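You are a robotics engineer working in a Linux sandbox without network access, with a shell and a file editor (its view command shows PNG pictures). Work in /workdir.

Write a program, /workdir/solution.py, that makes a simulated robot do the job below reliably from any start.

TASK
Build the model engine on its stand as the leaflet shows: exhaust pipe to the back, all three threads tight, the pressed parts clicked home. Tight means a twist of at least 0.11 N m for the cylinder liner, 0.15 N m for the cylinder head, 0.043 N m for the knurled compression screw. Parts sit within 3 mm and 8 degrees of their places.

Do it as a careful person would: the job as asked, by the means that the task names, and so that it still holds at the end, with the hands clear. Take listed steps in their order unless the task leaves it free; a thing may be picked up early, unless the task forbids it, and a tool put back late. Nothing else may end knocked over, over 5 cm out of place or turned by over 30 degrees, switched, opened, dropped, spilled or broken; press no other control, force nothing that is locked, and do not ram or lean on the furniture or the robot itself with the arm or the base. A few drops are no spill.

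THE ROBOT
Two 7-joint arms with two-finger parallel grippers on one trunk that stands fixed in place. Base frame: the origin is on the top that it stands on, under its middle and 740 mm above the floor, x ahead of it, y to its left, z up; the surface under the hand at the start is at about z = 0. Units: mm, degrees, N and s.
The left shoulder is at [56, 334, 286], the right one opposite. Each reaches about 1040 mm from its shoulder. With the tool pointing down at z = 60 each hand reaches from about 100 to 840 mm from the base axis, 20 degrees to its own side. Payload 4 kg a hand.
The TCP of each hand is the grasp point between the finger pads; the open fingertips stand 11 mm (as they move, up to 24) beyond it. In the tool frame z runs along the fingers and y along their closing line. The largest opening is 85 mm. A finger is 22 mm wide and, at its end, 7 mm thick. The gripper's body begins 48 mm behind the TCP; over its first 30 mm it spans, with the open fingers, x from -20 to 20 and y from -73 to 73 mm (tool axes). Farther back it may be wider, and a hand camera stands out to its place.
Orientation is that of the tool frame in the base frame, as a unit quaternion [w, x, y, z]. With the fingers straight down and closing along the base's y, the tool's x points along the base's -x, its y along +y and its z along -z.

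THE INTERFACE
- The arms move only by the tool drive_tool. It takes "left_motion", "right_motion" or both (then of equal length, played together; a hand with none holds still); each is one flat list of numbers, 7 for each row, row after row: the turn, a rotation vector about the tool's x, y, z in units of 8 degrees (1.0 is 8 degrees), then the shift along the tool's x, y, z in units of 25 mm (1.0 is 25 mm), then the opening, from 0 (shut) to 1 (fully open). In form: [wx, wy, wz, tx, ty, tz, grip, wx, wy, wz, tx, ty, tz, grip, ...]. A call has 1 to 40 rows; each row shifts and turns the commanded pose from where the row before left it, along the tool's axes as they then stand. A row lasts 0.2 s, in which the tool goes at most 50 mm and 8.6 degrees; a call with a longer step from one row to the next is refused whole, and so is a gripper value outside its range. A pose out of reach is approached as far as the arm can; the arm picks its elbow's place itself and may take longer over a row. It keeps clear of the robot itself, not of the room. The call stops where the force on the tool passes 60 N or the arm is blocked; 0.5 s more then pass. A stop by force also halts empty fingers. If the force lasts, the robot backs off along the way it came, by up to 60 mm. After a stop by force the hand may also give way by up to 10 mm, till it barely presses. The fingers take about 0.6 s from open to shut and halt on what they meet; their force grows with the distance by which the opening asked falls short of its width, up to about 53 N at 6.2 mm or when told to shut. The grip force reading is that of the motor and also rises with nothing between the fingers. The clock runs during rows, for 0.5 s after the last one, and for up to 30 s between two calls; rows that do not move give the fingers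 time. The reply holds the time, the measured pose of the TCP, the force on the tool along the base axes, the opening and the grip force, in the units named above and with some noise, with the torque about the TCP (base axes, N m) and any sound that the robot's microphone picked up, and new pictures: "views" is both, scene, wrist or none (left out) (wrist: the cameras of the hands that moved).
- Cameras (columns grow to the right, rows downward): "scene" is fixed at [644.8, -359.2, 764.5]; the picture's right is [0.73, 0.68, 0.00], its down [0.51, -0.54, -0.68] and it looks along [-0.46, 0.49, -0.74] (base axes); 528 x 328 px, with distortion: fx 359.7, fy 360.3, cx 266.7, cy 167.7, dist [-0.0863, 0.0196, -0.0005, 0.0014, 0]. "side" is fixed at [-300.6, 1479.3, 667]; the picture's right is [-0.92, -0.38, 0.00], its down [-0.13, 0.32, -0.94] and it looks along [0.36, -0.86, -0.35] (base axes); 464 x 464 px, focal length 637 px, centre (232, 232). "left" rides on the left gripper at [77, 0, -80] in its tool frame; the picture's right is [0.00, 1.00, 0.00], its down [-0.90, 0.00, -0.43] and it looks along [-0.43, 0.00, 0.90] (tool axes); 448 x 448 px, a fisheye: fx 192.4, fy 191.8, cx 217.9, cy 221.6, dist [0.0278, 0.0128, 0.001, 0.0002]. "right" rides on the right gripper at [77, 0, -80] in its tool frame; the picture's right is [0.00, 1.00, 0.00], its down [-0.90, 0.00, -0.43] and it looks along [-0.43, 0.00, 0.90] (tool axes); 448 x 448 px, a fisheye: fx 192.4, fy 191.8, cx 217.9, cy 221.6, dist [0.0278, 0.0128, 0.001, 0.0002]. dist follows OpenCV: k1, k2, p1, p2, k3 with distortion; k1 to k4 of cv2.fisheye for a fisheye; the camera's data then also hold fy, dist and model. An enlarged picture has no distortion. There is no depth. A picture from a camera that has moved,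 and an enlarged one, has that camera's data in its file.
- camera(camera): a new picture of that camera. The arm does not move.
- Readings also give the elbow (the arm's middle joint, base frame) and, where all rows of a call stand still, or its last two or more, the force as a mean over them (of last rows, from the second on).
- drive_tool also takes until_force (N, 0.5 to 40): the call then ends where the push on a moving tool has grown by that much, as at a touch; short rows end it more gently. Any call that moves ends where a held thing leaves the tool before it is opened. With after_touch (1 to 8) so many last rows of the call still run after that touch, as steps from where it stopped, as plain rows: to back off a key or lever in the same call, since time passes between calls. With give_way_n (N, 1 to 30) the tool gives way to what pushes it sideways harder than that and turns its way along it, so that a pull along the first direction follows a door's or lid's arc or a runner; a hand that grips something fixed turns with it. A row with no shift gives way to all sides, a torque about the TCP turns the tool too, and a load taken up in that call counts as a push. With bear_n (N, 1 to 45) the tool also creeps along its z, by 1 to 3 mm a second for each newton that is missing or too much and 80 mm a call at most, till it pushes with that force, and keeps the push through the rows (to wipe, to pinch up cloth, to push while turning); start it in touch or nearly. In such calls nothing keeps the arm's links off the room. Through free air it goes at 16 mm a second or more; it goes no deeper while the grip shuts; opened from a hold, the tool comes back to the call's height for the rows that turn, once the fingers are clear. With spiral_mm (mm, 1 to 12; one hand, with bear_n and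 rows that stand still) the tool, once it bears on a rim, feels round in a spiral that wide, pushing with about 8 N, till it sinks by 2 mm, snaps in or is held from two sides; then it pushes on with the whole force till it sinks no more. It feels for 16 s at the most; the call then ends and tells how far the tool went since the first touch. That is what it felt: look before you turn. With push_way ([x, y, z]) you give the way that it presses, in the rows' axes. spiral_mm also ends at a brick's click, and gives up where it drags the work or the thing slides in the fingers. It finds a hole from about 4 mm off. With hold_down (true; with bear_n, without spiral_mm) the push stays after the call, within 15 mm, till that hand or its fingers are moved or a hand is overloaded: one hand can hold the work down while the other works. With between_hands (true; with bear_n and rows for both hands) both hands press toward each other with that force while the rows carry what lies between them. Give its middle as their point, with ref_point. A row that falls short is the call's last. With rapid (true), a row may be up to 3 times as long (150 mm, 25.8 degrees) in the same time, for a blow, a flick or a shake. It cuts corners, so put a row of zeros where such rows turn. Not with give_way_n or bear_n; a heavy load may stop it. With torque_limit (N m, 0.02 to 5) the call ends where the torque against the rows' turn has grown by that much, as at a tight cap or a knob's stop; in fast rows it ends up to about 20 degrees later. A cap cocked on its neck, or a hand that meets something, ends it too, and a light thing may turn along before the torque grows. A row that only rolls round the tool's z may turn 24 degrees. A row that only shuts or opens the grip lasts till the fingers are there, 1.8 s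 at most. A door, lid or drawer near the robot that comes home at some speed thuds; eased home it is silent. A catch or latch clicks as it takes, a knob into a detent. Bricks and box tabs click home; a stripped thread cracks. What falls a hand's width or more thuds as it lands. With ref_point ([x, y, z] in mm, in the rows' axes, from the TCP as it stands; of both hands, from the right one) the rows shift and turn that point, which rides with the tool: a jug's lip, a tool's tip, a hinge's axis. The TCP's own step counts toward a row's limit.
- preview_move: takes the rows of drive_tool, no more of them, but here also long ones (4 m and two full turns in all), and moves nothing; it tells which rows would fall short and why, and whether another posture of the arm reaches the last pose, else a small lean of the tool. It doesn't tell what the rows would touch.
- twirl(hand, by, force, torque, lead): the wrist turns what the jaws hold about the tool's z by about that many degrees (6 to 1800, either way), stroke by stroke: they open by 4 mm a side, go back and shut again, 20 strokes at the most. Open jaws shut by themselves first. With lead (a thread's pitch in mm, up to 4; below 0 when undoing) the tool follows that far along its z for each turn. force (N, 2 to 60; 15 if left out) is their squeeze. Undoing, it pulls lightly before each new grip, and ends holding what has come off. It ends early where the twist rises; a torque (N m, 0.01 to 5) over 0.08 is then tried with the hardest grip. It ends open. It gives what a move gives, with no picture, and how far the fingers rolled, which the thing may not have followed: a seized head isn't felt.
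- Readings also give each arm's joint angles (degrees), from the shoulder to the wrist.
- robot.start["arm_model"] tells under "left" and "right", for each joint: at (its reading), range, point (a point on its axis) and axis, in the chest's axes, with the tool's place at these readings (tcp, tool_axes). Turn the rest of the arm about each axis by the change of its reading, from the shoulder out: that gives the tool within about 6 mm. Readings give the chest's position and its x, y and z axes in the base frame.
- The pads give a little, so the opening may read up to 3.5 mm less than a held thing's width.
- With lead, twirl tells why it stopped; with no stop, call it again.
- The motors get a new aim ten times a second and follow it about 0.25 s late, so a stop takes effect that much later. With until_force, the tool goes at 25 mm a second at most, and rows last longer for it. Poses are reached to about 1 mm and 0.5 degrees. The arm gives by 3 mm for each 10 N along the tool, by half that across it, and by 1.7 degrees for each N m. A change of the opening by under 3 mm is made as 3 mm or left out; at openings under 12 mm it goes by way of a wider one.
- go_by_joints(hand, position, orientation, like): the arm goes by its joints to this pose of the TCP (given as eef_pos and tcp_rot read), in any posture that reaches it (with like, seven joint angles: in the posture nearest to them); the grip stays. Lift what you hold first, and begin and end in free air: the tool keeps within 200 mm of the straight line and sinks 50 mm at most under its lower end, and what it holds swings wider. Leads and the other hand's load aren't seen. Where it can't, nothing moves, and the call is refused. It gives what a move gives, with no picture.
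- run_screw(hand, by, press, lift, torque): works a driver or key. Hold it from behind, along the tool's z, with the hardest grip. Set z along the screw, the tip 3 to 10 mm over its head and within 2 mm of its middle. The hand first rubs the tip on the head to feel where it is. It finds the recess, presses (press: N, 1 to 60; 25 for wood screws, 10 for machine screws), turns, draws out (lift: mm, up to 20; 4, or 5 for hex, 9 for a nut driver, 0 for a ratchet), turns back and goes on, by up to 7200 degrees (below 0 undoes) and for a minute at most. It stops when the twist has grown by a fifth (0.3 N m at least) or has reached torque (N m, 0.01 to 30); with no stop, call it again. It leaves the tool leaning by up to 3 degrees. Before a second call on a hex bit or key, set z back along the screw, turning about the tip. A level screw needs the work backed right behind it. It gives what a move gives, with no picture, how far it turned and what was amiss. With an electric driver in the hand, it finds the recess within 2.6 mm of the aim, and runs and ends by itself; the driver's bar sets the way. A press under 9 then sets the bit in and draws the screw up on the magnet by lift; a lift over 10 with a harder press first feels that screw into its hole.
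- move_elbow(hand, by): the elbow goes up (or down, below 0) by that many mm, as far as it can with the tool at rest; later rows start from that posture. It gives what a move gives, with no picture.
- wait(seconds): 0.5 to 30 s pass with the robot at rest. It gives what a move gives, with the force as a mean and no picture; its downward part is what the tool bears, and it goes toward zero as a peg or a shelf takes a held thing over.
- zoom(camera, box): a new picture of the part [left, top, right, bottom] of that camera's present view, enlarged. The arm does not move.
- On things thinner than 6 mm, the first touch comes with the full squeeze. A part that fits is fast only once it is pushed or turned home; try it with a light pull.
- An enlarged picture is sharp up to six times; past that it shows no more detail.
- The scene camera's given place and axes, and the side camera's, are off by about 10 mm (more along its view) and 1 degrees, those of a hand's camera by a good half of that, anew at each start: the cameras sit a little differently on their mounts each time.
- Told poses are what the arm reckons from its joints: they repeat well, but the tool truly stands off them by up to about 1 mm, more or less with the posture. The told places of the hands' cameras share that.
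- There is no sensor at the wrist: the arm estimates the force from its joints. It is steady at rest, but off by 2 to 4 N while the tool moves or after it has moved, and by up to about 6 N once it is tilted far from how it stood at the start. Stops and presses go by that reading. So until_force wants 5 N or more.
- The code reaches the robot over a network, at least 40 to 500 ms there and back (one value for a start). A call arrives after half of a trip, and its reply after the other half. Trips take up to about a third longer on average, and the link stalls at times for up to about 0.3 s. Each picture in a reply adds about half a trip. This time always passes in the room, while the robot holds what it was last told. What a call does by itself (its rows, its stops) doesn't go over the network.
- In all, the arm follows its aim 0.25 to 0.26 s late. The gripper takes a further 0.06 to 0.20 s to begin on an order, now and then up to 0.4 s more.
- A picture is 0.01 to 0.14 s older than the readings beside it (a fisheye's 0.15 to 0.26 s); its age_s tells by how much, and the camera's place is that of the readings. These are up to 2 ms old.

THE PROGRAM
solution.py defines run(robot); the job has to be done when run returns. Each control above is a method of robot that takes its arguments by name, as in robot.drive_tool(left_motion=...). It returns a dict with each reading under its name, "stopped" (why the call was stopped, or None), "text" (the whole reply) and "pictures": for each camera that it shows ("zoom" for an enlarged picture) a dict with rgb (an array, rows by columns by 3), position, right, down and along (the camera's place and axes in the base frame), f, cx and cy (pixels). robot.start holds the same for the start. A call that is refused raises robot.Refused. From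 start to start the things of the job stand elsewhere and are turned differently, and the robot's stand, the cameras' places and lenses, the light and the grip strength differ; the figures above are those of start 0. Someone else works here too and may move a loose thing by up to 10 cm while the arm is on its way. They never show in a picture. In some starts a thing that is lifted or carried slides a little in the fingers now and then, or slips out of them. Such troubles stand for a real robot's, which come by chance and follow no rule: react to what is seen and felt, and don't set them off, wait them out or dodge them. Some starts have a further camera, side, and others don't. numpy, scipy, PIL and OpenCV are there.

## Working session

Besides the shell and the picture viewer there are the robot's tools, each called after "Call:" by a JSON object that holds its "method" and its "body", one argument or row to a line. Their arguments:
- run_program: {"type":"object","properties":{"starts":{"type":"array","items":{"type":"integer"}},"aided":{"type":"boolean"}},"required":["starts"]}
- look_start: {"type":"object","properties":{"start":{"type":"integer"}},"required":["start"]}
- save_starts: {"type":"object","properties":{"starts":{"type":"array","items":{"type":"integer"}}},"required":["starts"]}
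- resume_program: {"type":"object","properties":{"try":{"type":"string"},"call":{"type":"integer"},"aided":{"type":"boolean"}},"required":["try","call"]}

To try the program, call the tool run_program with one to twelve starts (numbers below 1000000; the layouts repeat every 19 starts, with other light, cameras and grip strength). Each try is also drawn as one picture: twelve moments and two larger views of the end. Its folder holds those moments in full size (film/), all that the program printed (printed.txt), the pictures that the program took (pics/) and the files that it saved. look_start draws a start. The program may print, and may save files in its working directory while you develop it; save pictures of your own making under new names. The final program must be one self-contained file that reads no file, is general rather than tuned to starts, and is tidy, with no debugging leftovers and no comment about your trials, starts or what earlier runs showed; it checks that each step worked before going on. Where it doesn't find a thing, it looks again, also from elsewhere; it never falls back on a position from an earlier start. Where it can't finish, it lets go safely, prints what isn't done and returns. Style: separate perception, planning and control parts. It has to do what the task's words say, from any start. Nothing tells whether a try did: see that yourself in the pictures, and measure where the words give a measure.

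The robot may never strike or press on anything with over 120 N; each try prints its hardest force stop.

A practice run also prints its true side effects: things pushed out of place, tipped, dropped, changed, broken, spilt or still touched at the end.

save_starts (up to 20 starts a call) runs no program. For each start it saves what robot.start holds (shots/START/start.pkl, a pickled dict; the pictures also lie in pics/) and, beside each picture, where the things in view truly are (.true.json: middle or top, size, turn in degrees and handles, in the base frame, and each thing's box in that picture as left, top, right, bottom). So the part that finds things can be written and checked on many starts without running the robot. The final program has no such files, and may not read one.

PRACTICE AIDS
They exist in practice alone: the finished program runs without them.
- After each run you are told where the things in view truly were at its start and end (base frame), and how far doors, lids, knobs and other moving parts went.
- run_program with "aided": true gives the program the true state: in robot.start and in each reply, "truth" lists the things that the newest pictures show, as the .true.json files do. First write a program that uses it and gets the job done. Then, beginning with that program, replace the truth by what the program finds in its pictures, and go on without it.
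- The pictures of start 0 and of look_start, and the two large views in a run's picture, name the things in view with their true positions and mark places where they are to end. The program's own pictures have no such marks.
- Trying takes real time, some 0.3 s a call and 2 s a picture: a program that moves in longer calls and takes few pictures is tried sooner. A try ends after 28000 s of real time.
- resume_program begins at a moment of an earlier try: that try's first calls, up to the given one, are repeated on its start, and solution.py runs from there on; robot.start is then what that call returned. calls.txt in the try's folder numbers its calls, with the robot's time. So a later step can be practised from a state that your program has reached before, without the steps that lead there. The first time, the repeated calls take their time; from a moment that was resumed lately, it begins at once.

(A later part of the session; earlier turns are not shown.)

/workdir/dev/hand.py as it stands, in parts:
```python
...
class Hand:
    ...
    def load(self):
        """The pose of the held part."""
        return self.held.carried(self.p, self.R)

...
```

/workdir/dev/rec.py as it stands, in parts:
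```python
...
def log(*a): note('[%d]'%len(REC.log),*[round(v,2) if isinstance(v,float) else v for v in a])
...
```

```bash
cd /workdir/dev; cat survey.py; cat hist.py off.py loadlog.py; ls /workdir/runs | tail -20
```

```text
# ----------------------------------------------------------------------------
# Perception: the table as seen from above
# ----------------------------------------------------------------------------

CELL = 2.0
GROUND = np.stack(np.meshgrid(np.arange(-40, 721, CELL), np.arange(-660, 661, CELL), indexing="ij"), axis=-1)
BOARD_SIZE = np.array([240.0, 660.0, 15.0])
LEAFLET_WIDTH, LEAFLET_HEIGHT, LEAFLET_LEAN = 420.0, 310.0, 26.0

# Logarithms of red over green, blue over green and brightness, each with its spread.
COLOURS = {
    "board": ((-0.14, 0.16, 4.53), (0.05, 0.05, 0.30)),
    "table": ((0.22, -0.28, 4.96), (0.05, 0.05, 0.35)),
    "white": ((0.08, -0.13, 5.35), (0.05, 0.06, 0.15)),
    "steel": ((0.04, -0.02, 4.50), (0.06, 0.07, 0.45)),
    "black": ((0.02, 0.03, 3.25), (0.10, 0.10, 0.35)),
    "blue": ((-0.72, 0.45, 4.25), (0.20, 0.12, 0.45)),
    "green": ((-0.45, -0.42, 4.30), (0.15, 0.15, 0.50)),
    "red": ((1.15, 0.00, 4.20), (0.30, 0.15, 0.45)),
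    "brass": ((0.28, -0.90, 4.70), (0.10, 0.15, 0.45)),
    "yellow": ((0.27, -1.35, 4.80), (0.08, 0.20, 0.28)),
    "wood": ((0.45, -0.45, 4.55), (0.08, 0.10, 0.35)),
}


def ground_at(height):
    return np.dstack([GROUND, np.broadcast_to(height, GROUND.shape[:2])])


def flatten(view, height):
    """A picture's colours, laid out on the ground grid at this height, and the cells that it covers."""
    pixels = view.project(ground_at(height)).astype(np.float32)
    image = np.log(cv2.GaussianBlur(view.rgb.astype(np.float32), (0, 0), 0.8) + 12)
    red, green, blue = cv2.split(cv2.remap(image, pixels, None, cv2.INTER_LINEAR))
    return np.dstack([red - green, blue - green, (red + green + blue) / 3]), view.inside(pixels, 1)


def disc(radius):
    size = 2 * int(round(radius / CELL)) + 1
    return cv2.getStructuringElement(cv2.MORPH_ELLIPSE, (size, size))


def blueness(views, height, region, threshold):
    """For each cell, from -1 where the pictures show no blue to 1 where they do.
    The threshold is drawn from what each camera sees in the region."""
    layers = [(image[..., 1] - image[..., 0], seen) for image, seen in (flatten(view, height) for view in views)]
    votes, count = np.zeros(GROUND.shape[:2]), np.zeros(GROUND.shape[:2])
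    for hand in {view.hand for view in views}:
        own = [layer for layer, view in zip(layers, views) if view.hand is hand]
        samples = np.concatenate([blue[seen & region] for blue, seen in own])
        for blue, seen in own if len(samples) else ():
            votes += seen * np.clip((blue - threshold(samples)) / 0.06, -1, 1)
            count += seen
    return votes / np.maximum(count, 1)


def find_rectangle(evidence, size, yaws, open_back=False):
    """How well a rectangle matches the evidence at best, and its middle and yaw there."""
    span = np.arange(-(np.hypot(*size) // (2 * CELL)) - 8, np.hypot(*size) // (2 * CELL) + 9) * CELL
    offsets = np.stack(np.meshgrid(span, span, indexing="ij"), axis=-1)

    def best_at(yaw):
        local = offsets @ turn(Z, yaw)[:2, :2]
        out = (np.abs(local) - np.asarray(size) / 2).max(axis=-1)
        kernel = np.clip(-out / CELL, -1, 1) * np.where(np.abs(out) < 12, 1.0, 0.25 * (out < 0))
        if open_back:
            kernel[local[..., 0] > 0] = 0
        match = cv2.filter2D(evidence, -1, kernel / np.abs(kernel).sum(), borderType=cv2.BORDER_CONSTANT)
        return match.max(), GROUND.reshape(-1, 2)[match.argmax()], yaw

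    rough = max(map(best_at, yaws), key=lambda found: found[0])[2]
    return max((best_at(rough + extra) for extra in np.arange(-2, 2.1, 0.5)), key=lambda found: found[0])


def find_board(views):
    blue = blueness(views, BOARD_SIZE[2], True, lambda samples: np.percentile(samples, [25, 92]) @ [0.4, 0.6])
    match, middle, yaw = find_rectangle(blue, BOARD_SIZE[:2], range(-32, 33, 4))
    return Box([*middle, BOARD_SIZE[2] / 2], BOARD_SIZE, turn(Z, yaw)) if match > 0.4 else None


def find_stand(views, board):
    """Finds the stand's plate on the board, and by its edges which way round it stands."""
    on_board = board.distance(ground_at(board.centre[2])) < 0
    blue = blueness(views, BOARD_SIZE[2] + Stand.PLATE, on_board, lambda samples: np.median(samples) - 0.16)
    match, middle, yaw = find_rectangle(-blue * on_board, Stand.SIZE, range(-90, 90, 4))

    def borne_out(stand):
        total = 0.0
        for view in views:
            pixels, normals, seen = view.trace(*stand.edges()[:2])
            if seen.any():
                total += ((view.support(pixels, normals, square_grid(10, 1), 1.0) - EDGE_BY_CHANCE) @ seen).max()
        return total

    both = [Stand([*middle, BOARD_SIZE[2]], wrap(yaw + extra)) for extra in (0, 180)]
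    return max(both, key=borne_out) if match > 0.35 else None


def colour_cast(samples, start):
    """The commonest hue among the samples near a first guess."""
    for spread in (0.1, 0.06, 0.04, 0.04):
        weight = np.exp(-np.sum((samples[:, :2] - start) ** 2, axis=1) / spread ** 2)
        start = (weight @ samples[:, :2] + start) / (weight.sum() + 1)
    return start


def shading(brightness, bare, level):
    """How brightly a surface is lit from place to place, as told by its bare cells."""
    small, bare = brightness[::4, ::4], bare[::4, ::4]
    smooth = np.full(small.shape, level, np.float32)
    for sigma, spread in ((12, 0.6), (8, 0.4), (4, 0.3)):
        weight = bare * np.exp(-((small - smooth) / spread) ** 2)
        smooth += cv2.GaussianBlur((small - smooth) * weight, (0, 0), sigma) / (cv2.GaussianBlur(weight, (0, 0), sigma) + 0.02)
    return cv2.resize(smooth, brightness.shape[::-1])


def hidden(view, solids, height):
    """The cells at this height that solids hide from a view."""
    mask, eye = np.zeros(GROUND.shape[:2], np.uint8), view.place
    for solid in solids:
        rays = solid.corners(4.0) - eye
        shadow = eye[:2] + rays[:, :2] * (eye[2] - height) / np.maximum(-rays[:, 2:], 20)
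        cells = ((shadow - GROUND[0, 0]) / CELL)[:, ::-1]
        cv2.fillConvexPoly(mask, cv2.convexHull(cells.round().astype(np.int32)), 1)
    return mask > 0


def colour_shares(samples):
    """For each sample, how likely it has each of the known colours."""
    means, spreads = np.array(list(COLOURS.values()), np.float32).transpose(1, 0, 2)
    odds = (1 + np.sum(((samples[:, None] - means) / spreads) ** 2, axis=2) / 6) ** -5
    return odds / (odds.sum(axis=1, keepdims=True) + 2e-4)


class Overview:
    """Pictures from above, with the light evened out and each cell sorted into the known colours."""

    HEIGHT = 18.0

    def __init__(self, views, board, solids):
        self.views, self.layers = views, []
        edge = board.distance(ground_at(board.centre[2]))
        self.on_board = edge < 0
        surfaces = {"board": edge < -5, "table": edge > 8}
        flat = [flatten(view, self.HEIGHT) for view in views]
        casts = {}
        for hand in {view.hand for view in views}:
            cast = np.zeros(2)
            for name, region in surfaces.items():
                samples = [image[seen & region][::7] for view, (image, seen) in zip(views, flat) if view.hand is hand]
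                casts[hand, name] = cast = colour_cast(np.vstack(samples) - COLOURS[name][0], cast)
        for view, (image, seen) in zip(views, flat):
            seen &= ~hidden(view, solids + view.near_things, self.HEIGHT)
            image -= self.light(image, {name: (seen & region, casts[view.hand, name]) for name, region in surfaces.items()})
            self.layers.append((colour_shares(image[seen]), seen))
        self.level = BOARD_SIZE[2] * self.on_board
        self.things = self.covered(self.level + 10)
        self.clear = self.find_clutter({}).outline > 0

    def light(self, image, surfaces):
        """What the light and the camera add to the colours, as told by the bare board and table."""
        bare, brightness = {}, {}
        for name, (region, cast) in surfaces.items():
            rest = image - np.float32(COLOURS[name][0])
            bare[name], brightness[name] = region & (np.linalg.norm(rest[..., :2] - cast, axis=2) < 0.09), rest[..., 2]
        level = np.median(np.concatenate([brightness[name][bare[name]] for name in surfaces] + [[0.0]]))
        board, table = (np.dstack([np.broadcast_to(cast, GROUND.shape), shading(brightness[name], bare[name], level)])
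                        for name, (_, cast) in surfaces.items())
        return np.where(self.on_board[..., None], board, table)

    def share(self, colours):
        """For each picture, how likely each cell has one of these weighted colours, and the cells that it shows."""
        for shares, seen in self.layers:
            likely = np.zeros(seen.shape, np.float32)
            likely[seen] = shares @ [colours.get(name, 0) for name in COLOURS]
            yield likely, seen

    def merged(self, maps, height, doubt):
        """The weighted mean of one map for each picture, for things at this height."""
        total = np.zeros(GROUND.shape, np.float32)
        for view, (values, weight) in zip(self.views, maps):
            cells = (view.on_plane(view.project(ground_at(height)), self.HEIGHT)[..., :2] - GROUND[0, 0]) / CELL
            planes = np.dstack([values * weight, weight]).astype(np.float32)
            total += cv2.remap(planes, cells[..., ::-1].astype(np.float32), None, cv2.INTER_LINEAR)
        return total[..., 0] / np.maximum(total[..., 1] + doubt, 1)

    def covered(self, height):
        """For each cell at this height, from -1 where the bare table or board shows to 1 where something covers it."""
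        votes = [(1 - 2 * (table + board * self.on_board), seen)
                 for (table, seen), (board, _) in zip(self.share({"table": 1}), self.share({"board": 1}))]
        return self.merged(votes, height, 0.0)

    def find_leaflet(self):
        """The leaflet's solid, found by its foot."""
        evidence = np.where(self.on_board, -1, self.covered(2.0))
        match, middle, yaw = find_rectangle(evidence, (120, LEAFLET_WIDTH), range(-32, 33, 4), open_back=True)
        if match < 0.4:
            return None
        foot, rot = np.append(middle, 0) - turn(Z, yaw) @ [60, 0, 0], turn(Z, yaw) @ turn(Y, LEAFLET_LEAN)
        return Box(foot + rot @ [40, 0, LEAFLET_HEIGHT / 2 - 10], [80, LEAFLET_WIDTH + 10, LEAFLET_HEIGHT + 20], rot)

    def find_clutter(self, places):
        """Whatever large thing lies on the table, apart from the parts at these places."""
        mask = (cv2.GaussianBlur(self.things, (0, 0), 1.5) > 0) & ~self.on_board
        for part, place in places.items():
            mask &= np.linalg.norm(GROUND - place[:2], axis=2) > part.shape.reach + 6
        mask = cv2.morphologyEx(mask.astype(np.uint8), cv2.MORPH_CLOSE, disc(6))
        return Heap(cv2.morphologyEx(mask, cv2.MORPH_OPEN, disc(32)) > 0)

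    def match(self, part):
        """For each cell, how well the colour and the size of what lies there suit a part."""
        hole, core, apart, height = part.spot
        radius = np.linalg.norm(square_grid(44, CELL), axis=1).reshape(45, 45)
        inner, outer, middle = ((ring / max(1, ring.sum())).astype(np.float32) for ring in (
            (radius >= hole) & (radius <= core), (radius > apart) & (radius <= apart + 7), radius < hole - 3))
        kernel = inner - outer - 0.5 * middle
        maps = [(cv2.filter2D(likely, -1, kernel), cv2.filter2D(seen.astype(np.float32), -1, inner) ** 2)
                for likely, seen in self.share(part.colours)]
        colour = self.merged(maps, self.level + height, 0.3)
        return colour * (0.5 + 0.25 * cv2.filter2D(self.things, -1, kernel)) * self.clear

    def peaks(self, match, count):
        match = match.copy()
        for _ in range(count):
            cell = np.unravel_index(match.argmax(), match.shape)
            if match[cell] > 0.06:
                yield cell
            match[np.linalg.norm(GROUND - GROUND[cell], axis=2) < 25] = 0

    def place_at(self, part, cell):
        return np.append(GROUND[cell], self.level[cell] + min(part.shape.length / 2, part.shape.radius + 9))

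    def sightings(self, part):
        """The likeliest places of a part, the best first."""
        return [self.place_at(part, cell) for cell in self.peaks(self.match(part), 3)]

    def find_parts(self, parts):
        """The places of these parts, shared out so that no two get the same."""
        matches = [self.match(part) for part in parts]
        spots = []
        for _, cell in sorted((-match[cell], cell) for match in matches for cell in self.peaks(match, 3)):
            if not any(spot[cell] for spot in spots):
                spots.append(np.linalg.norm(GROUND - GROUND[cell], axis=2) < 18)
        scores = np.array([[match[spot].max() for spot in spots] for match in matches]).reshape(len(parts), -1)
        return {parts[i]: self.place_at(parts[i], next(self.peaks(matches[i] * spots[j], 1)))
                for i, j in zip(*linear_sum_assignment(-np.sqrt(scores.clip(0)))) if scores[i, j] > 0.06}


class Heap:
    """A soft thing of unknown height, taken to rise steeply from its outline."""

    def __init__(self, mask):
        inside, outside = (cv2.distanceTransform(m.astype(np.uint8), cv2.DIST_L2, 5) for m in (mask, ~mask))
        self.outline = np.minimum(outside - inside, 500) * CELL

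    def distance(self, points):
        cells = np.clip(np.round((points[..., :2] - GROUND[0, 0]) / CELL).astype(int), 0, np.array(self.outline.shape) - 1)
        beside, height = self.outline[cells[..., 0], cells[..., 1]], points[..., 2]
        return np.maximum(np.maximum(beside, height - 140), (height - 10 + 1.5 * beside) / 1.8)
import sys; sys.path.insert(0,'/workdir/dev')
from loadlog import *
np.set_printoptions(precision=1,suppress=True,linewidth=200)
L=load(sys.argv[1]); a,b=int(sys.argv[2]),int(sys.argv[3]); name=sys.argv[4] if len(sys.argv)>4 else None
for i,(n,k,e,tag) in enumerate(L['log'],1):
    if not a<=i<=b: continue
    h=k.get('hand') or k.get('camera') or ('left' if 'left_motion' in k else 'right')
    if h+'_eef_pos' in e:
        o={x:y for x,y in k.items() if 'motion' not in x and x not in('push_way','hand','position','orientation','like')}
        print(i,n[:5],h[0],'t%.0f'%e['clock'],np.array(e[h+'_eef_pos']),'F',np.round(e[h+'_force']).astype(int),'q',np.round(e[h+'_joint angles']).astype(int),('like',np.round(k['like']).astype(int).tolist()) if 'like' in k and np.abs(np.array(k['like'])-e[h+'_joint angles']).max()>6 else '','w',e[h+'_width'],len(k.get(h+'_motion',[]))//7 or '',o or '',(e['stopped'] or '')[:70])
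    else: print(i,n,e.get('refused',''),np.round(k['like']).astype(int) if 'like' in k else '',[(t['centre'],t['tilt'],t['yaw']) for t in e.get('truth',[]) if name and name in t['name']])
import sys,types,pickle,glob; sys.path.insert(0,'/workdir/dev')
import numpy as np
from loadlog import load,zooms
from mont import mont
from devlib import draw
def open_solution(modname=None):
    g=sys._getframe(1).f_globals
    exec(compile(open('/workdir/solution.py').read(),'/workdir/solution.py','exec'),g)
    class R: start={}; Refused=Exception
    g['REC']=g['Recorder'](R())
class End(BaseException): pass
class Fake:
    class Refused(Exception): pass
    def __init__(s,L,stop=None): s.start=L['start']; s.log=L['log'][:stop]; s.i=0
    def __getattr__(s,name):
        def g(**k):
            if s.i>=len(s.log): raise End()
            n,kk,e,tag=s.log[s.i]; s.i+=1
            if n!=name: print('DIVERGED at',s.i,n,name); raise End()
            if 'refused' in e: raise s.Refused(e['refused'])
            return e
        return g
def replay(run,stop=None,quiet=True,src=None):
    """runs the try's own program on its recorded replies; returns the frames at the end"""
    import io,contextlib,os,traceback
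    g=sys._getframe(1).f_globals; L=load(run)
    exec(compile(src or open('/workdir/solution.py').read(),'/workdir/solution.py','exec'),g)
    g['REC']=R=g['Recorder'](Fake(L,stop)); R.light=True; g['TRUE'].update(g['truth'](L['start']) if L['start'].get('truth') else {}); g['checkpoint']=lambda *a:None
    try:
        with contextlib.redirect_stdout(io.StringIO() if quiet else sys.stdout): g['main'](R)
    except BaseException as e:
        tb=e.__traceback__; fr={}
        while tb: fr[tb.tb_frame.f_code.co_name]=tb.tb_frame.f_locals; tb=tb.tb_next
        print(repr(e),list(fr)); return fr
import pickle, cv2, numpy as np, glob
def load(run):
    d=sorted(glob.glob(f'/workdir/runs/{run}' if run.endswith('/') else f'/workdir/runs/{run}*'))[0] if not run.startswith('/') else run
    L=pickle.load(open(d+'/log.pkl','rb'))
    last=L['start']
    for name,k,e,tag in L['log']:
        if 'left_eef_pos' in e: last=e
        else: e['state']=last
        for c,p in e['pictures'].items():
            p['rgb']=cv2.imdecode(p['rgb'],cv2.IMREAD_COLOR)
    return L
def zooms(L,pref=''):
    return [(tag,k['camera'],e['pictures']['zoom'],e['state']) for name,k,e,tag in L['log'] if name=='zoom' and tag.startswith(pref)]
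def proj(p,P):
    d=np.asarray(P,float)-p['position']; z=d@p['along']
    return np.stack([p['cx']+p['f']*(d@p['right'])/z,p['cy']+p['f']*(d@p['down'])/z],-1),z
024_start36
024_start37
025_start19
025_start21
025_start25
025_start35
025_start37
026_start100
026_start104
026_start21
027_start100
027_start104
028_start114
028_start115
028_start116
028_start121
028_start126
028_start129
028_start130
028_start132
```

```bash
cd /workdir/dev; grep -n "CP \|stroke\|bar \|LOST\|REFUSED" ../runs/028_start129/trace.txt | cut -c1-190 | tail -75 | head -60; tail -30 ../runs/028_start129/printed.txt | cut -c1-200
```

```text
5:CP liner 56
33:CP ring 189
45:CP jacket 243
56:CP piston 278
73:CP head 321
88:CP screw 368
98:[424] bar -2.12 [275.68  66.44 153.08] 0.57 true [275.0, 65.0, 153.0] t0 y180.0
99:[429] bar 2.02 [276.85  64.6  154.83] 0.74 true [275.0, 65.0, 152.0] t0 y51.0
100:[429] stroke 129.67 False [-0.29 -0.87  1.44] 175.9
101:[438] bar -0.22 [276.3   63.85 153.56] 0.69 true [275.0, 65.0, 152.0] t0 y50.0
102:[438] stroke 1.9 False [ 0.21 -0.13  0.61] 175.4
103:[447] bar 1.03 [276.25  63.94 153.5 ] 0.68 true [275.0, 65.0, 152.0] t0 y50.0
104:[447] stroke 0.0 False [-0.07 -0.13  0.49] 175.7
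105:[455] bar 0.01 [275.85  63.66 152.98] 0.68 true [275.0, 65.0, 152.0] t0 y50.0
106:[455] stroke 0.92 False [-1.45  0.3   0.12] 175.1
107:[464] bar -1.47 [275.61  63.65 152.73] 0.64 true [275.0, 65.0, 152.0] t0 y49.0
108:[464] stroke 0.0 False [-1.04  0.54 -0.34] 175.3
109:[473] bar 0.38 [275.92  63.36 152.65] 0.66 true [275.0, 65.0, 152.0] t0 y50.0
110:[473] stroke 0.0 False [-1.37  0.12 -0.35] 175.4
111:[482] bar 0.46 [275.72  63.09 152.63] 0.67 true [275.0, 65.0, 152.0] t0 y50.0
112:[482] stroke 0.51 False [-1.66  0.1   0.01] 175.3
113:[491] bar -0.25 [275.79  63.36 152.75] 0.5 true [275.0, 65.0, 152.0] t0 y50.0
114:[491] stroke 0.0 False [ 0.   -0.29 -0.23] 175.5
115:[500] bar -0.1 [275.74  63.38 152.95] 0.66 true [275.0, 65.0, 152.0] t0 y50.0
116:[500] stroke 0.0 False [-0.2  -0.65 -0.32] 175.7
117:[509] bar -0.0 [275.77  63.4  152.71] 0.69 true [275.0, 65.0, 152.0] t0 y50.0
118:[509] stroke 0.0 False [ 0.29  0.33 -0.53] 175.6
119:[518] bar 0.25 [275.73  63.46 152.92] 0.66 true [275.0, 65.0, 152.0] t0 y50.0
120:[518] stroke 0.36 False [-0.84  0.25 -0.13] 175.8
121:[527] bar 0.38 [275.83  63.67 153.09] 0.69 true [275.0, 65.0, 152.0] t0 y50.0
122:[527] stroke 0.0 False [0.09 0.14 0.1 ] 175.8
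123:[532] bar -0.08 [275.92  63.7  153.19] 0.68 true [275.0, 65.0, 152.0] t0 y50.0
124:[532] stroke 0.41 False [-0.75  0.94  0.08] 175.3
125:[541] bar -0.25 [275.94  63.78 153.  ] 0.67 true [275.0, 65.0, 152.0] t0 y50.0
126:[541] stroke 0.0 False [-0.1  -0.1  -0.25] 175.4
127:[550] bar -0.08 [275.47  63.27 152.63] 0.64 true [275.0, 65.0, 152.0] t0 y50.0
128:[550] stroke 0.0 False [-0.31 -0.28  0.01] 175.4
129:[555] bar 0.02 [275.55  63.49 152.87] 0.68 true [275.0, 65.0, 152.0] t0 y50.0
130:[555] stroke 0.41 False [-1.92 -0.1  -0.24] 175.1
131:[564] bar -0.31 [275.69  64.02 153.13] 0.68 true [275.0, 65.0, 152.0] t0 y50.0
132:[564] stroke 0.0 False [-0.67 -0.29  0.08] 175.4
133:[573] bar -0.05 [276.04  63.9  153.39] 0.7 true [275.0, 65.0, 152.0] t0 y49.0
134:[573] stroke 0.36 False [-1.89 -0.21  0.54] 175.4
135:[582] bar -0.08 [275.82  63.55 153.08] 0.68 true [275.0, 65.0, 152.0] t0 y50.0
136:[582] stroke 0.41 False [-2.11 -0.59 -0.16] 175.4
137:[591] bar 0.33 [275.38  63.29 152.73] 0.63 true [275.0, 65.0, 152.0] t0 y50.0
138:[591] stroke 0.0 False [ 0.16  0.54 -0.23] 175.6
Traceback (most recent call last):
  File "solution.py", line 2300, in main
    try: job.build(); print('ALL DONE')
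         ~~~~~~~~~^^
  File "solution.py", line 2167, in build
    self.install(step)
    ~~~~~~~~~~~~^^^^^^
  File "solution.py", line 2175, in install
    if self.seat(step) and self.fasten(step) and self.check(step):
       ~~~~~~~~~^^^^^^
  File "solution.py", line 2186, in seat
    pose = self.lookout.locate(part)
  File "solution.py", line 1832, in locate
    pose = self.measure(part, place)
  File "solution.py", line 1860, in measure
    views += self.views_around(hand, near, part.shape.reach + 16, 215, screens)
             ~~~~~~~~~~~~~~~~~^^^^^^^^^^^^^^^^^^^^^^^^^^^^^^^^^^^^^^^^^^^^^^^^^
  File "solution.py", line 1768, in views_around
    views += self.view_from(hand, point, radius, distance, slanted(first + bearing, tilt), screens)
             ~~~~~~~~~~~~~~^^^^^^^^^^^^^^^^^^^^^^^^^^^^^^^^^^^^^^^^^^^^^^^^^^^^^^^^^^^^^^^^^^^^^^^^
  File "solution.py", line 1762, in view_from
    return [hand.zoom(point, radius)] if posture is not None and hand.try_travel(posture) else []
                                                                 ~~~~~~~~~~~~~~~^^^^^^^^^
  File "solution.py", line 1683, in try_travel
    self.go(stops)
    ~~~~~~~^^^^^^^
  File "solution.py", line 1696, in go
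    raise NoWay("the %s arm was stopped: %s" % (self.name, self.stopped))
<run_path>.NoWay: the left arm was stopped: stopped (left hand): the held thing left the tool; the commanded pose is now the measured one
```

```bash
cd /workdir/dev; cat > /tmp/heard.py <<'E'
import sys,pickle,glob,collections
C=collections.Counter()
for d in sorted(glob.glob('/workdir/runs/02[78]_*')):
    L=pickle.load(open(d+'/log.pkl','rb'))
    row=[]
    for i,(n,k,e,tag) in enumerate(L['log'],1):
        if e.get('heard'):
            C[(n,str(e['heard'])[:110])]+=1
            row.append((i,str(e['heard'])[:24]))
    print(d[-12:],len(L['log']),row)
    if d.endswith('114'): print([ (n,list(e.keys())) for n,k,e,t in L['log'] if n=='zoom'][0]); print([e['text'] for n,k,e,t in L['log'] if n=='zoom'][0])
for k,v in C.most_common(): print(v,k)
E
python3 /tmp/heard.py
```

```text
027_start100 746 [(112, 'thud'), (345, 'snap'), (602, 'snap'), (650, 'snap'), (737, 'snap')]
027_start104 740 [(305, 'snap'), (330, 'thud'), (544, 'thud'), (572, 'snap'), (631, 'snap'), (731, 'snap')]
028_start114 911 [(342, 'snap'), (645, 'snap'), (816, 'snap'), (902, 'snap')]
('zoom', ['stopped', 'text', '2.44 times; it has an f, cx and cy of its own', 'truth', 'pictures'])
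2.44 times; it has an f, cx and cy of its own
028_start115 768 [(298, 'snap'), (613, 'snap'), (669, 'snap'), (759, 'snap')]
028_start116 809 [(258, 'snap'), (602, 'snap'), (638, 'pop'), (639, 'snap'), (800, 'snap')]
028_start121 814 [(368, 'snap'), (633, 'snap'), (676, 'snap'), (805, 'snap')]
028_start126 721 [(293, 'snap'), (518, 'snap'), (622, 'snap'), (712, 'snap')]
028_start129 732 [(314, 'snap')]
028_start130 767 [(292, 'snap'), (603, 'snap'), (657, 'snap'), (758, 'snap')]
028_start132 704 [(277, 'snap'), (511, 'snap'), (611, 'snap'), (695, 'snap')]
37 ('drive_tool', 'snap')
3 ('go_by_joints', 'thud')
1 ('drive_tool', 'pop')
```

```bash
cd /workdir/dev; python3 hist.py 028_start116 600 650 filter | cut -c1-230; grep -n "" ../runs/028_start116/trace.txt | sed -n '/CP filter/,/CP tank/p' | cut -c1-200
```

```text
600 drive r t1621 [225.2  63.  123.9] F [ 0 -1 -3] q [ 65  29  -3 106   2  46  21]  w 0.0 1  
601 drive r t1623 [225.   63.6 118.5] F [-1 -3 -3] q [ 65  30  -3 106   2  45  21]  w 0.0 7 {'until_force': 6} stopped in row 7 (right hand): the force on the tool changed by as muc
602 drive r t1624 [225.4  64.5 116.9] F [-1 -6 15] q [ 65  30  -3 106   2  44  21]  w 0.0 4 {'bear_n': 15} 
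603 drive r t1626 [224.8  61.8 195.4] F [ 0  0 -2] q [ 64  22  -4 100   2  57  21]  w 0.0 8  
604 go_by r t1629 [222.9  32.6 274.3] F [-1 -2  0] q [69 28 -3 79  8 92 17]  w 0.0   
605 zoom   [([352.0, 147.0, 27.0], 0, 124.0)]
606 go_by r t1635 [201.7 -10.  274.7] F [ 1 -1 -4] q [ 70  -1  -9 118  19  51 121] ('like', [79, -1, 0, 118, 19, 52, 120]) w 0.0   
607 zoom   [([352.0, 147.0, 27.0], 0, 124.0)]
608 go_by r t1646 [248.2  -7.4 274.6] F [ 0 -1 -3] q [ 46  14   2 100 -20  73 -66]  w 0.0   
609 zoom   [([352.0, 147.0, 27.0], 0, 124.0)]
610 go_by r t1655 [ 263.4 -168.4  499.2] F [ 0 -1 -3] q [ 32 -23   1  93  -6  86 -75]  w 0.0   
611 go_by r t1657 [ 277.7 -329.1  723.3] F [-1 -2 -3] q [ -1 -28   0  62  -1  95 -65]  w 0.0   
612 go_by l t1660 [294.  241.  433.2] F [0 1 1] q [ 15 -28  -1 108  -4  73 -76]  w 51.1   
613 go_by l t1663 [309.6 154.1 143.2] F [0 2 1] q [  30   13    0  128   -8   37 -114]  w 51.1   
614 zoom   [([352.0, 147.0, 27.0], 0, 124.0)]
615 go_by l t1666 [324.5  10.  124.8] F [0 1 0] q [  71   36   30   99  -17   61 -155]  w 51.1   
616 zoom   [([352.0, 147.0, 27.0], 0, 124.0)]
617 go_by l t1670 [410.3  63.6 143.6] F [-1  2  0] q [ 34  28   1 102  -7  49 -89]  w 51.1   
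618 zoom   [([352.0, 147.0, 27.0], 0, 124.0)]
619 drive l t1685 [410.2  63.6 143.5] F [-1  3  0] q [ 34  28   1 102  -7  49 -89]  w 38.0 1  
620 go_by l t1688 [351.5 148.  123. ] F [0 1 0] q [ 30  21  -2 121   1  38 -63]  w 38.0   
621 zoom   [([352.0, 147.0, 27.0], 0, 124.0)]
622 drive l t1692 [351.2 147.7  44. ] F [-1  1  0] q [ 31  32  -1 125   1  23 -63]  w 38.0 16 {'until_force': 11} 
623 drive l t1693 [351.5 147.5  44.4] F [-1  1  0] q [ 31  32  -1 125   1  23 -63]  w 38.0 1  
624 drive l t1694 [351.5 147.4  43.2] F [-1  2  0] q [ 31  32  -1 125   1  23 -63]  w 38.0 1  
625 drive l t1694 [351.4 147.5  43.4] F [-1  1 -1] q [ 31  32  -1 125   1  23 -63]  w 22.4 1  
626 zoom   [([352.0, 148.0, 27.0], 0, 124.0)]
627 drive l t1697 [352.  146.8 123.4] F [-1  0 -1] q [ 31  21  -1 121   1  38 -62]  w 22.4 7  
628 go_by l t1702 [223.6  64.6 191.9] F [-1  0  0] q [ 55   9  -3 120   0  50  31]  w 22.4   
629 zoom   [([223.0, 64.0, 176.0], 0, 5.0)]
630 zoom   [([223.0, 64.0, 176.0], 0, 5.0)]
631 drive l t1707 [225.   62.8 128.5] F [0 0 1] q [ 55  17  -4 126   1  37  30]  w 23.6 13 {'until_force': 11} 
632 drive l t1708 [224.5  63.5 126.4] F [0 2 0] q [ 55  17  -3 126   2  37  30]  w 23.9 1  
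633 drive l t1709 [225.3  62.5 126.6] F [0 2 0] q [ 55  17  -4 126   2  37  30]  w 23.9 1  
634 drive l t1710 [225.4  63.5 125.8] F [-1  2  0] q [ 55  17  -3 126   2  36  30]  w 23.9 1  
635 drive l t1710 [225.1  63.4 126. ] F [-1  2  0] q [ 55  17  -3 126   2  36  30]  w 23.9 1  
636 drive l t1712 [225.6  63.5 116.1] F [-1  1  3] q [ 54  19  -4 127   1  34  31]  w 23.9 6 {'until_force': 6} 
637 drive l t1714 [225.7  63.5 116. ] F [-1  2  8] q [ 54  19  -4 127   1  34  31]  w 23.9 4 {'bear_n': 7} 
638 drive l t1715 [225.6  63.6 116.1] F [1 1 1] q [ 54  19  -4 127   1  34  31]  w 32.9 1  
639 drive l t1716 [225.5  63.1 160. ] F [1 1 0] q [ 54  13  -4 123   1  44  31]  w 32.9 4  
640 drive l t1718 [225.7  62.8 160.1] F [0 1 0] q [ 54  13  -4 122   1  44  31]  w 0.0 1  
641 go_by l t1719 [225.7  62.6 201.9] F [ 0  2 -1] q [ 54   9  -5 118   1  53  31]  w 0.0   
642 zoom   [([229.0, 67.0, 100.0], 27, 15.0)]
643 go_by l t1721 [220.3  71.9 215.8] F [-1  1  0] q [ 48   1  -4 125  -8  46  44]  w 0.0   
644 zoom   [([229.0, 67.0, 100.0], 27, 15.0)]
645 go_by l t1723 [284.5 162.9 197.9] F [0 0 1] q [ 37  -1   6 132  -7  41  34]  w 0.0   
646 zoom   [([229.0, 67.0, 100.0], 27, 15.0)]
647 go_by l t1730 [212.9  75.6 216.8] F [0 2 0] q [ 49   3 -13 123   4  50 146] ('like', [61, 2, 0, 123, 3, 51, 147]) w 0.0   
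648 zoom   [([229.0, 67.0, 100.0], 27, 15.0)]
649 drive l t1750 [213.   75.7 216.7] F [0 2 0] q [ 49   3 -13 123   4  50 146]  w 38.0 1  
650 go_by l t1762 [232.8  73.1 194.4] F [1 2 0] q [ 31  11   2 125 -34  53 -57]  w 38.0   
155:CP filter 609
156:[618] measured air filter left 3 [351.68 147.56  27.01] tilt 0.0 fit 0.73 true [352.0, 147.0, 27.0] t0 y124.0
157:[621] hover left lean 0.0 [ 0.11 -0.2   0.02] fit 0.87
158:[626] gripped [-0.06 -0.31  0.03] [ 0.03 -0.11  0.  ] [351.36 148.19  27.06] true [352.0, 148.0, 27.0] t0 y124.0
159:[629] in hand [0.21 0.14 0.31] [-0.12 -0.14 -0.  ] fit 0.60 [223.82  64.44 175.02] true [223.0, 64.0, 176.0] t0 y5.0
160:[630] follow venturi [ 1.82 -1.22  0.01] fit 0.68
161:[636] touch [0.35 0.37 0.22]
162:[637] bear [0.45 0.37 0.12] rest 1.0
163:   > 638 drive_tool heard: pop
164:   > 639 drive_tool heard: snap
165:[642] follow air filter [2.91 6.06 0.01] fit 0.32
166:[642] LOST the air filter is not on its seat
167:[648] measured air filter left 3 [228.78  67.78 100.49] tilt 26.8 fit 0.70 true [229.0, 67.0, 100.0] t27 y15.0
168:[651] hover left lean 0.0 [0.01 0.21 0.01] fit 0.77
169:[655] gripped [-0.81 -0.12  0.36] [ 0.11 -0.16 -0.  ] [228.33  67.62 100.37] true [228.0, 68.0, 100.0] t27 y15.0
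170:[658] in hand [0.17 0.16 0.04] [ 0.   -0.18 -0.  ] fit 0.78 [225.9   63.34 175.14] true [226.0, 63.0, 176.0] t0 y-118.0
171:[659] follow venturi [-0.17  0.32  0.01] fit 0.68
172:[665] touch [0.12 0.19 0.14]
173:[666] bear [0.22 0.19 0.04] rest 1.0
174:[671] follow air filter [-0.21 -0.46  0.  ] fit 0.77
175:[677] press touch [-0.3  0.3 -1.7]
176:[678] press 15 [ 0.1 -0.2 -2. ] True
177:[685] review left 3 [224.7    4.33  15.  ] 0.2 0.53
178:[685] inspect air filter [0.33 0.67 0.1 ] tilt 0.8 yaw -134.9 fit 0.53 true [225.0, 63.0, 100.0] t0 y-117.0
179:[685] inspect exhaust ring [-0.58  0.65  1.47] tilt 0.4 yaw -5.3 fit 0.45 true [238.0, 15.0, 93.0] t0 y-91.0
180:[704] review left 3 [225.07   4.79  15.  ] -0.05 0.57
181:[704] inspect exhaust ring [ 0.03  0.14 -0.59] tilt 0.2 yaw -2.0 fit 0.49 true [238.0, 15.0, 93.0] t0 y-91.0
182:CP tank 704
```

```bash
cd /workdir/dev; python3 hist.py 028_start129 592 732 screw | cut -c1-250 | head -60
```

```text
592 drive l t1336 [274.4  65.8 180.7] F [ 0 -1  1] q [  12   83 -124  115   67  117  175]  w 40.3 1  
593 drive l t1337 [275.9  65.7 180.6] F [-2 -1  0] q [  11   83 -124  115   67  117  176]  w 40.3 1  
594 drive l t1338 [276.4  65.  180.6] F [-2 -1  0] q [  11   83 -124  115   67  117  176]  w 40.3 1  
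595 drive l t1339 [275.2  64.8 192.2] F [-1 -1  0] q [  12   81 -125  114   66  117  175]  w 40.3 7  
596 go_by l t1344 [269.7  53.3  72.5] F [-20 -21  10] q [ 20  36 -49 129  60  35 157]  w 39.3   
597 go_by l t1347 [272.1  93.  188.6] F [ 0 -1  0] q [ 20  26 -42 107  18  70 142]  w 40.3   
598 go_by l t1350 [119.2  26.8 423.8] F [ 0 -1  1] q [ 26  15 -32  83 -26 106 127]  w 40.3   
599 go_by l t1352 [ 98.4 -27.4 374.8] F [ 1 -1  1] q [ 15  18 -45  96 -32  84 103]  w 40.3   
600 go_by l t1354 [291.3   0.4 360.7] F [-2 -1  1] q [  1   9 -21 108 -49  73 112]  w 40.3   
601 go_by l t1356 [356.  177.5 238. ] F [-1 -2  0] q [  4  14  -2 110 -24  68 125]  w 40.3   
602 zoom   [([320.0, 141.0, 152.0], 0, 52.0)]
603 go_by l t1359 [260.   78.6 270.5] F [-2  0  0] q [ 47   3  -8 111   5  63 122] ('like', [55, 2, 0, 112, 5, 63, 123]) w 40.3   
604 zoom   [([320.0, 141.0, 152.0], 0, 52.0)]
605 go_by l t1362 [346.3  26.4 250.4] F [-2 -1  0] q [ 40  17   1  98 -11  64  86]  w 40.3   
606 zoom   [([320.0, 141.0, 152.0], 0, 52.0)]
607 go_by l t1376 [307.1 179.5 378.1] F [-1 -2  1] q [27 -3  6 97 -9 87 99] ('like', [21, -3, 0, 97, -10, 87, 100]) w 40.3   
608 zoom   [([320.0, 141.0, 152.0], 0, 52.0)]
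609 go_by l t1378 [307.7  59.4 377.8] F [ 0 -1  0] q [36  6 -3 88 -9 84 81]  w 40.3   
610 zoom   [([320.0, 141.0, 152.0], 0, 52.0)]
611 go_by l t1381 [342.6  40.8 169.7] F [-2 -1  0] q [ 60  23  -1 110  27  51  71]  w 40.3   
612 zoom   [([320.0, 141.0, 152.0], 0, 52.0)]
613 go_by l t1383 [354.7  47.4 164.1] F [-1  0  1] q [ 54  25  -2 107  22  53  57]  w 40.3   
614 go_by l t1384 [366.3  54.1 157.8] F [-1  0  1] q [ 51  26   1 104  14  54  46]  w 40.3   
615 go_by l t1386 [378.4  61.7 152.2] F [-1 -1  0] q [ 44  28  -1 102   9  55  32]  w 40.3   
616 go_by l t1387 [389.4  68.8 145.8] F [-2 -1  1] q [ 40  29   0 101   2  55  19]  w 40.3   
617 zoom   [([320.0, 141.0, 152.0], 0, 52.0)]
618 go_by l t1391 [364.5  56.9 209.8] F [-1 -2 -1] q [ 34  18   0 105 -12  56 -41]  w 40.3   
619 go_by l t1395 [339.6  45.3 169.6] F [ 0 -1  1] q [ 33  16   1 121 -30  36 -98]  w 40.3   
620 zoom   [([320.0, 141.0, 152.0], 0, 52.0)]
621 go_by l t1411 [309.2 187.4 446.2] F [-3  0  0] q [ 16 -26   2 108 -15  69 -98]  w 40.3   
622 go_by l t1414 [279.3 328.6 722.9] F [-4  1  0] q [ -2 -28   0  62  -2  95 -97]  w 40.3   
623 go_by r t1417 [ 328.9 -189.5  561.5] F [ 1 -1 -1] q [ 43 -19  -1  84  16  86 -92]  w 25.2   
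624 go_by r t1420 [229.9 -50.1 418.4] F [ 1 -1 -1] q [  85  -10   -4  105   33   77 -121]  w 25.2   
625 go_by r t1422 [181.9 229.3 113.6] F [ 0 -2  0] q [ 89  39   0  94  35  38 -85]  w 25.2   
626 zoom   [([320.0, 141.0, 152.0], 0, 52.0)]
627 go_by r t1426 [238.9 283.7 160.3] F [ 0  0 -1] q [ 79  45  -1  69  16  58 -31]  w 25.2   
628 go_by r t1430 [295.3 339.  126.7] F [-1  0  1] q [68 58 -2 47 -2 66 21]  w 25.2   
629 zoom   [([320.0, 141.0, 152.0], 0, 52.0)]
630 go_by r t1432 [199.3 340.9 142.6] F [2 1 0] q [75 54  0 51 -8 68 47]  w 25.2   
631 zoom   [([320.0, 141.0, 152.0], 0, 52.0)]
632 go_by r t1438 [210.5 311.9 145.1] F [ 1  0 -1] q [77 55  3 49 -4 74 46]  w 25.2   
633 go_by r t1439 [220.6 283.1 145.6] F [ 2  2 -1] q [76 55 -2 48  5 80 42]  w 25.2   
634 zoom   [([320.0, 141.0, 152.0], 0, 52.0)]
635 go_by r t1441 [220.7 283.4 280.3] F [ 1  0 -1] q [ 76  55  -2  24   5 104  44]  w 25.2   
636 go_by r t1446 [217.9 225.2 280.2] F [ 1  1 -1] q [ 75  36  -1  61   4  80 133]  w 25.2   
637 go_by r t1448 [217.6 226.1 145.7] F [0 0 0] q [ 77  42   2  76   2  59 134]  w 25.2   
638 zoom   [([320.0, 141.0, 152.0], 0, 52.0)]
639 go_by r t1451 [342.7 222.3 113.4] F [0 0 0] q [ 50  55   0  61 -26  71 109]  w 25.2   
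640 zoom   [([320.0, 141.0, 152.0], 0, 47.0)]
641 go_by r t1460 [321.3 -11.3 365. ] F [0 1 0] q [ 50  10   0  85   0  80 109]  w 25.2   
642 go_by r t1462 [ 388.1 -174.5  563.7] F [ 2  0 -1] q [ 25  -9   0  74   0  88 110]  w 25.2   
643 go_by r t1464 [ 278.1 -328.4  723.8] F [ 1 -1 -2] q [ -2 -28   0  62  -2  95 110]  w 25.2   
644 go_by l t1467 [201.6 326.2 377.9] F [ 0 -1  0] q [  13  -19   -2  109    7   97 -134]  w 40.3   
645 zoom   [([320.0, 141.0, 152.0], 0, 47.0)]
646 go_by l t1469 [440.2 318.2 377.6] F [-1 -1  1] q [  12   10    3   84    9   88 -100]  w 40.3   
647 zoom   [([320.0, 141.0, 152.0], 0, 47.0)]
648 go_by l t1473 [170.5 127.8 378.3] F [ 0 -1  0] q [  59   -5   -7   99    4   95 -156] ('like', [66, -5, 0, 99, 4, 95, -156]) w 40.3   
649 zoom   [([320.0, 141.0, 152.0], 0, 47.0)]
650 go_by l t1476 [440.5 128.1 377.8] F [ 0 -1  0] q [  35   20    2   70    8   96 -123]  w 40.3   
651 zoom   [([320.0, 141.0, 152.0], 0, 47.0)]
```

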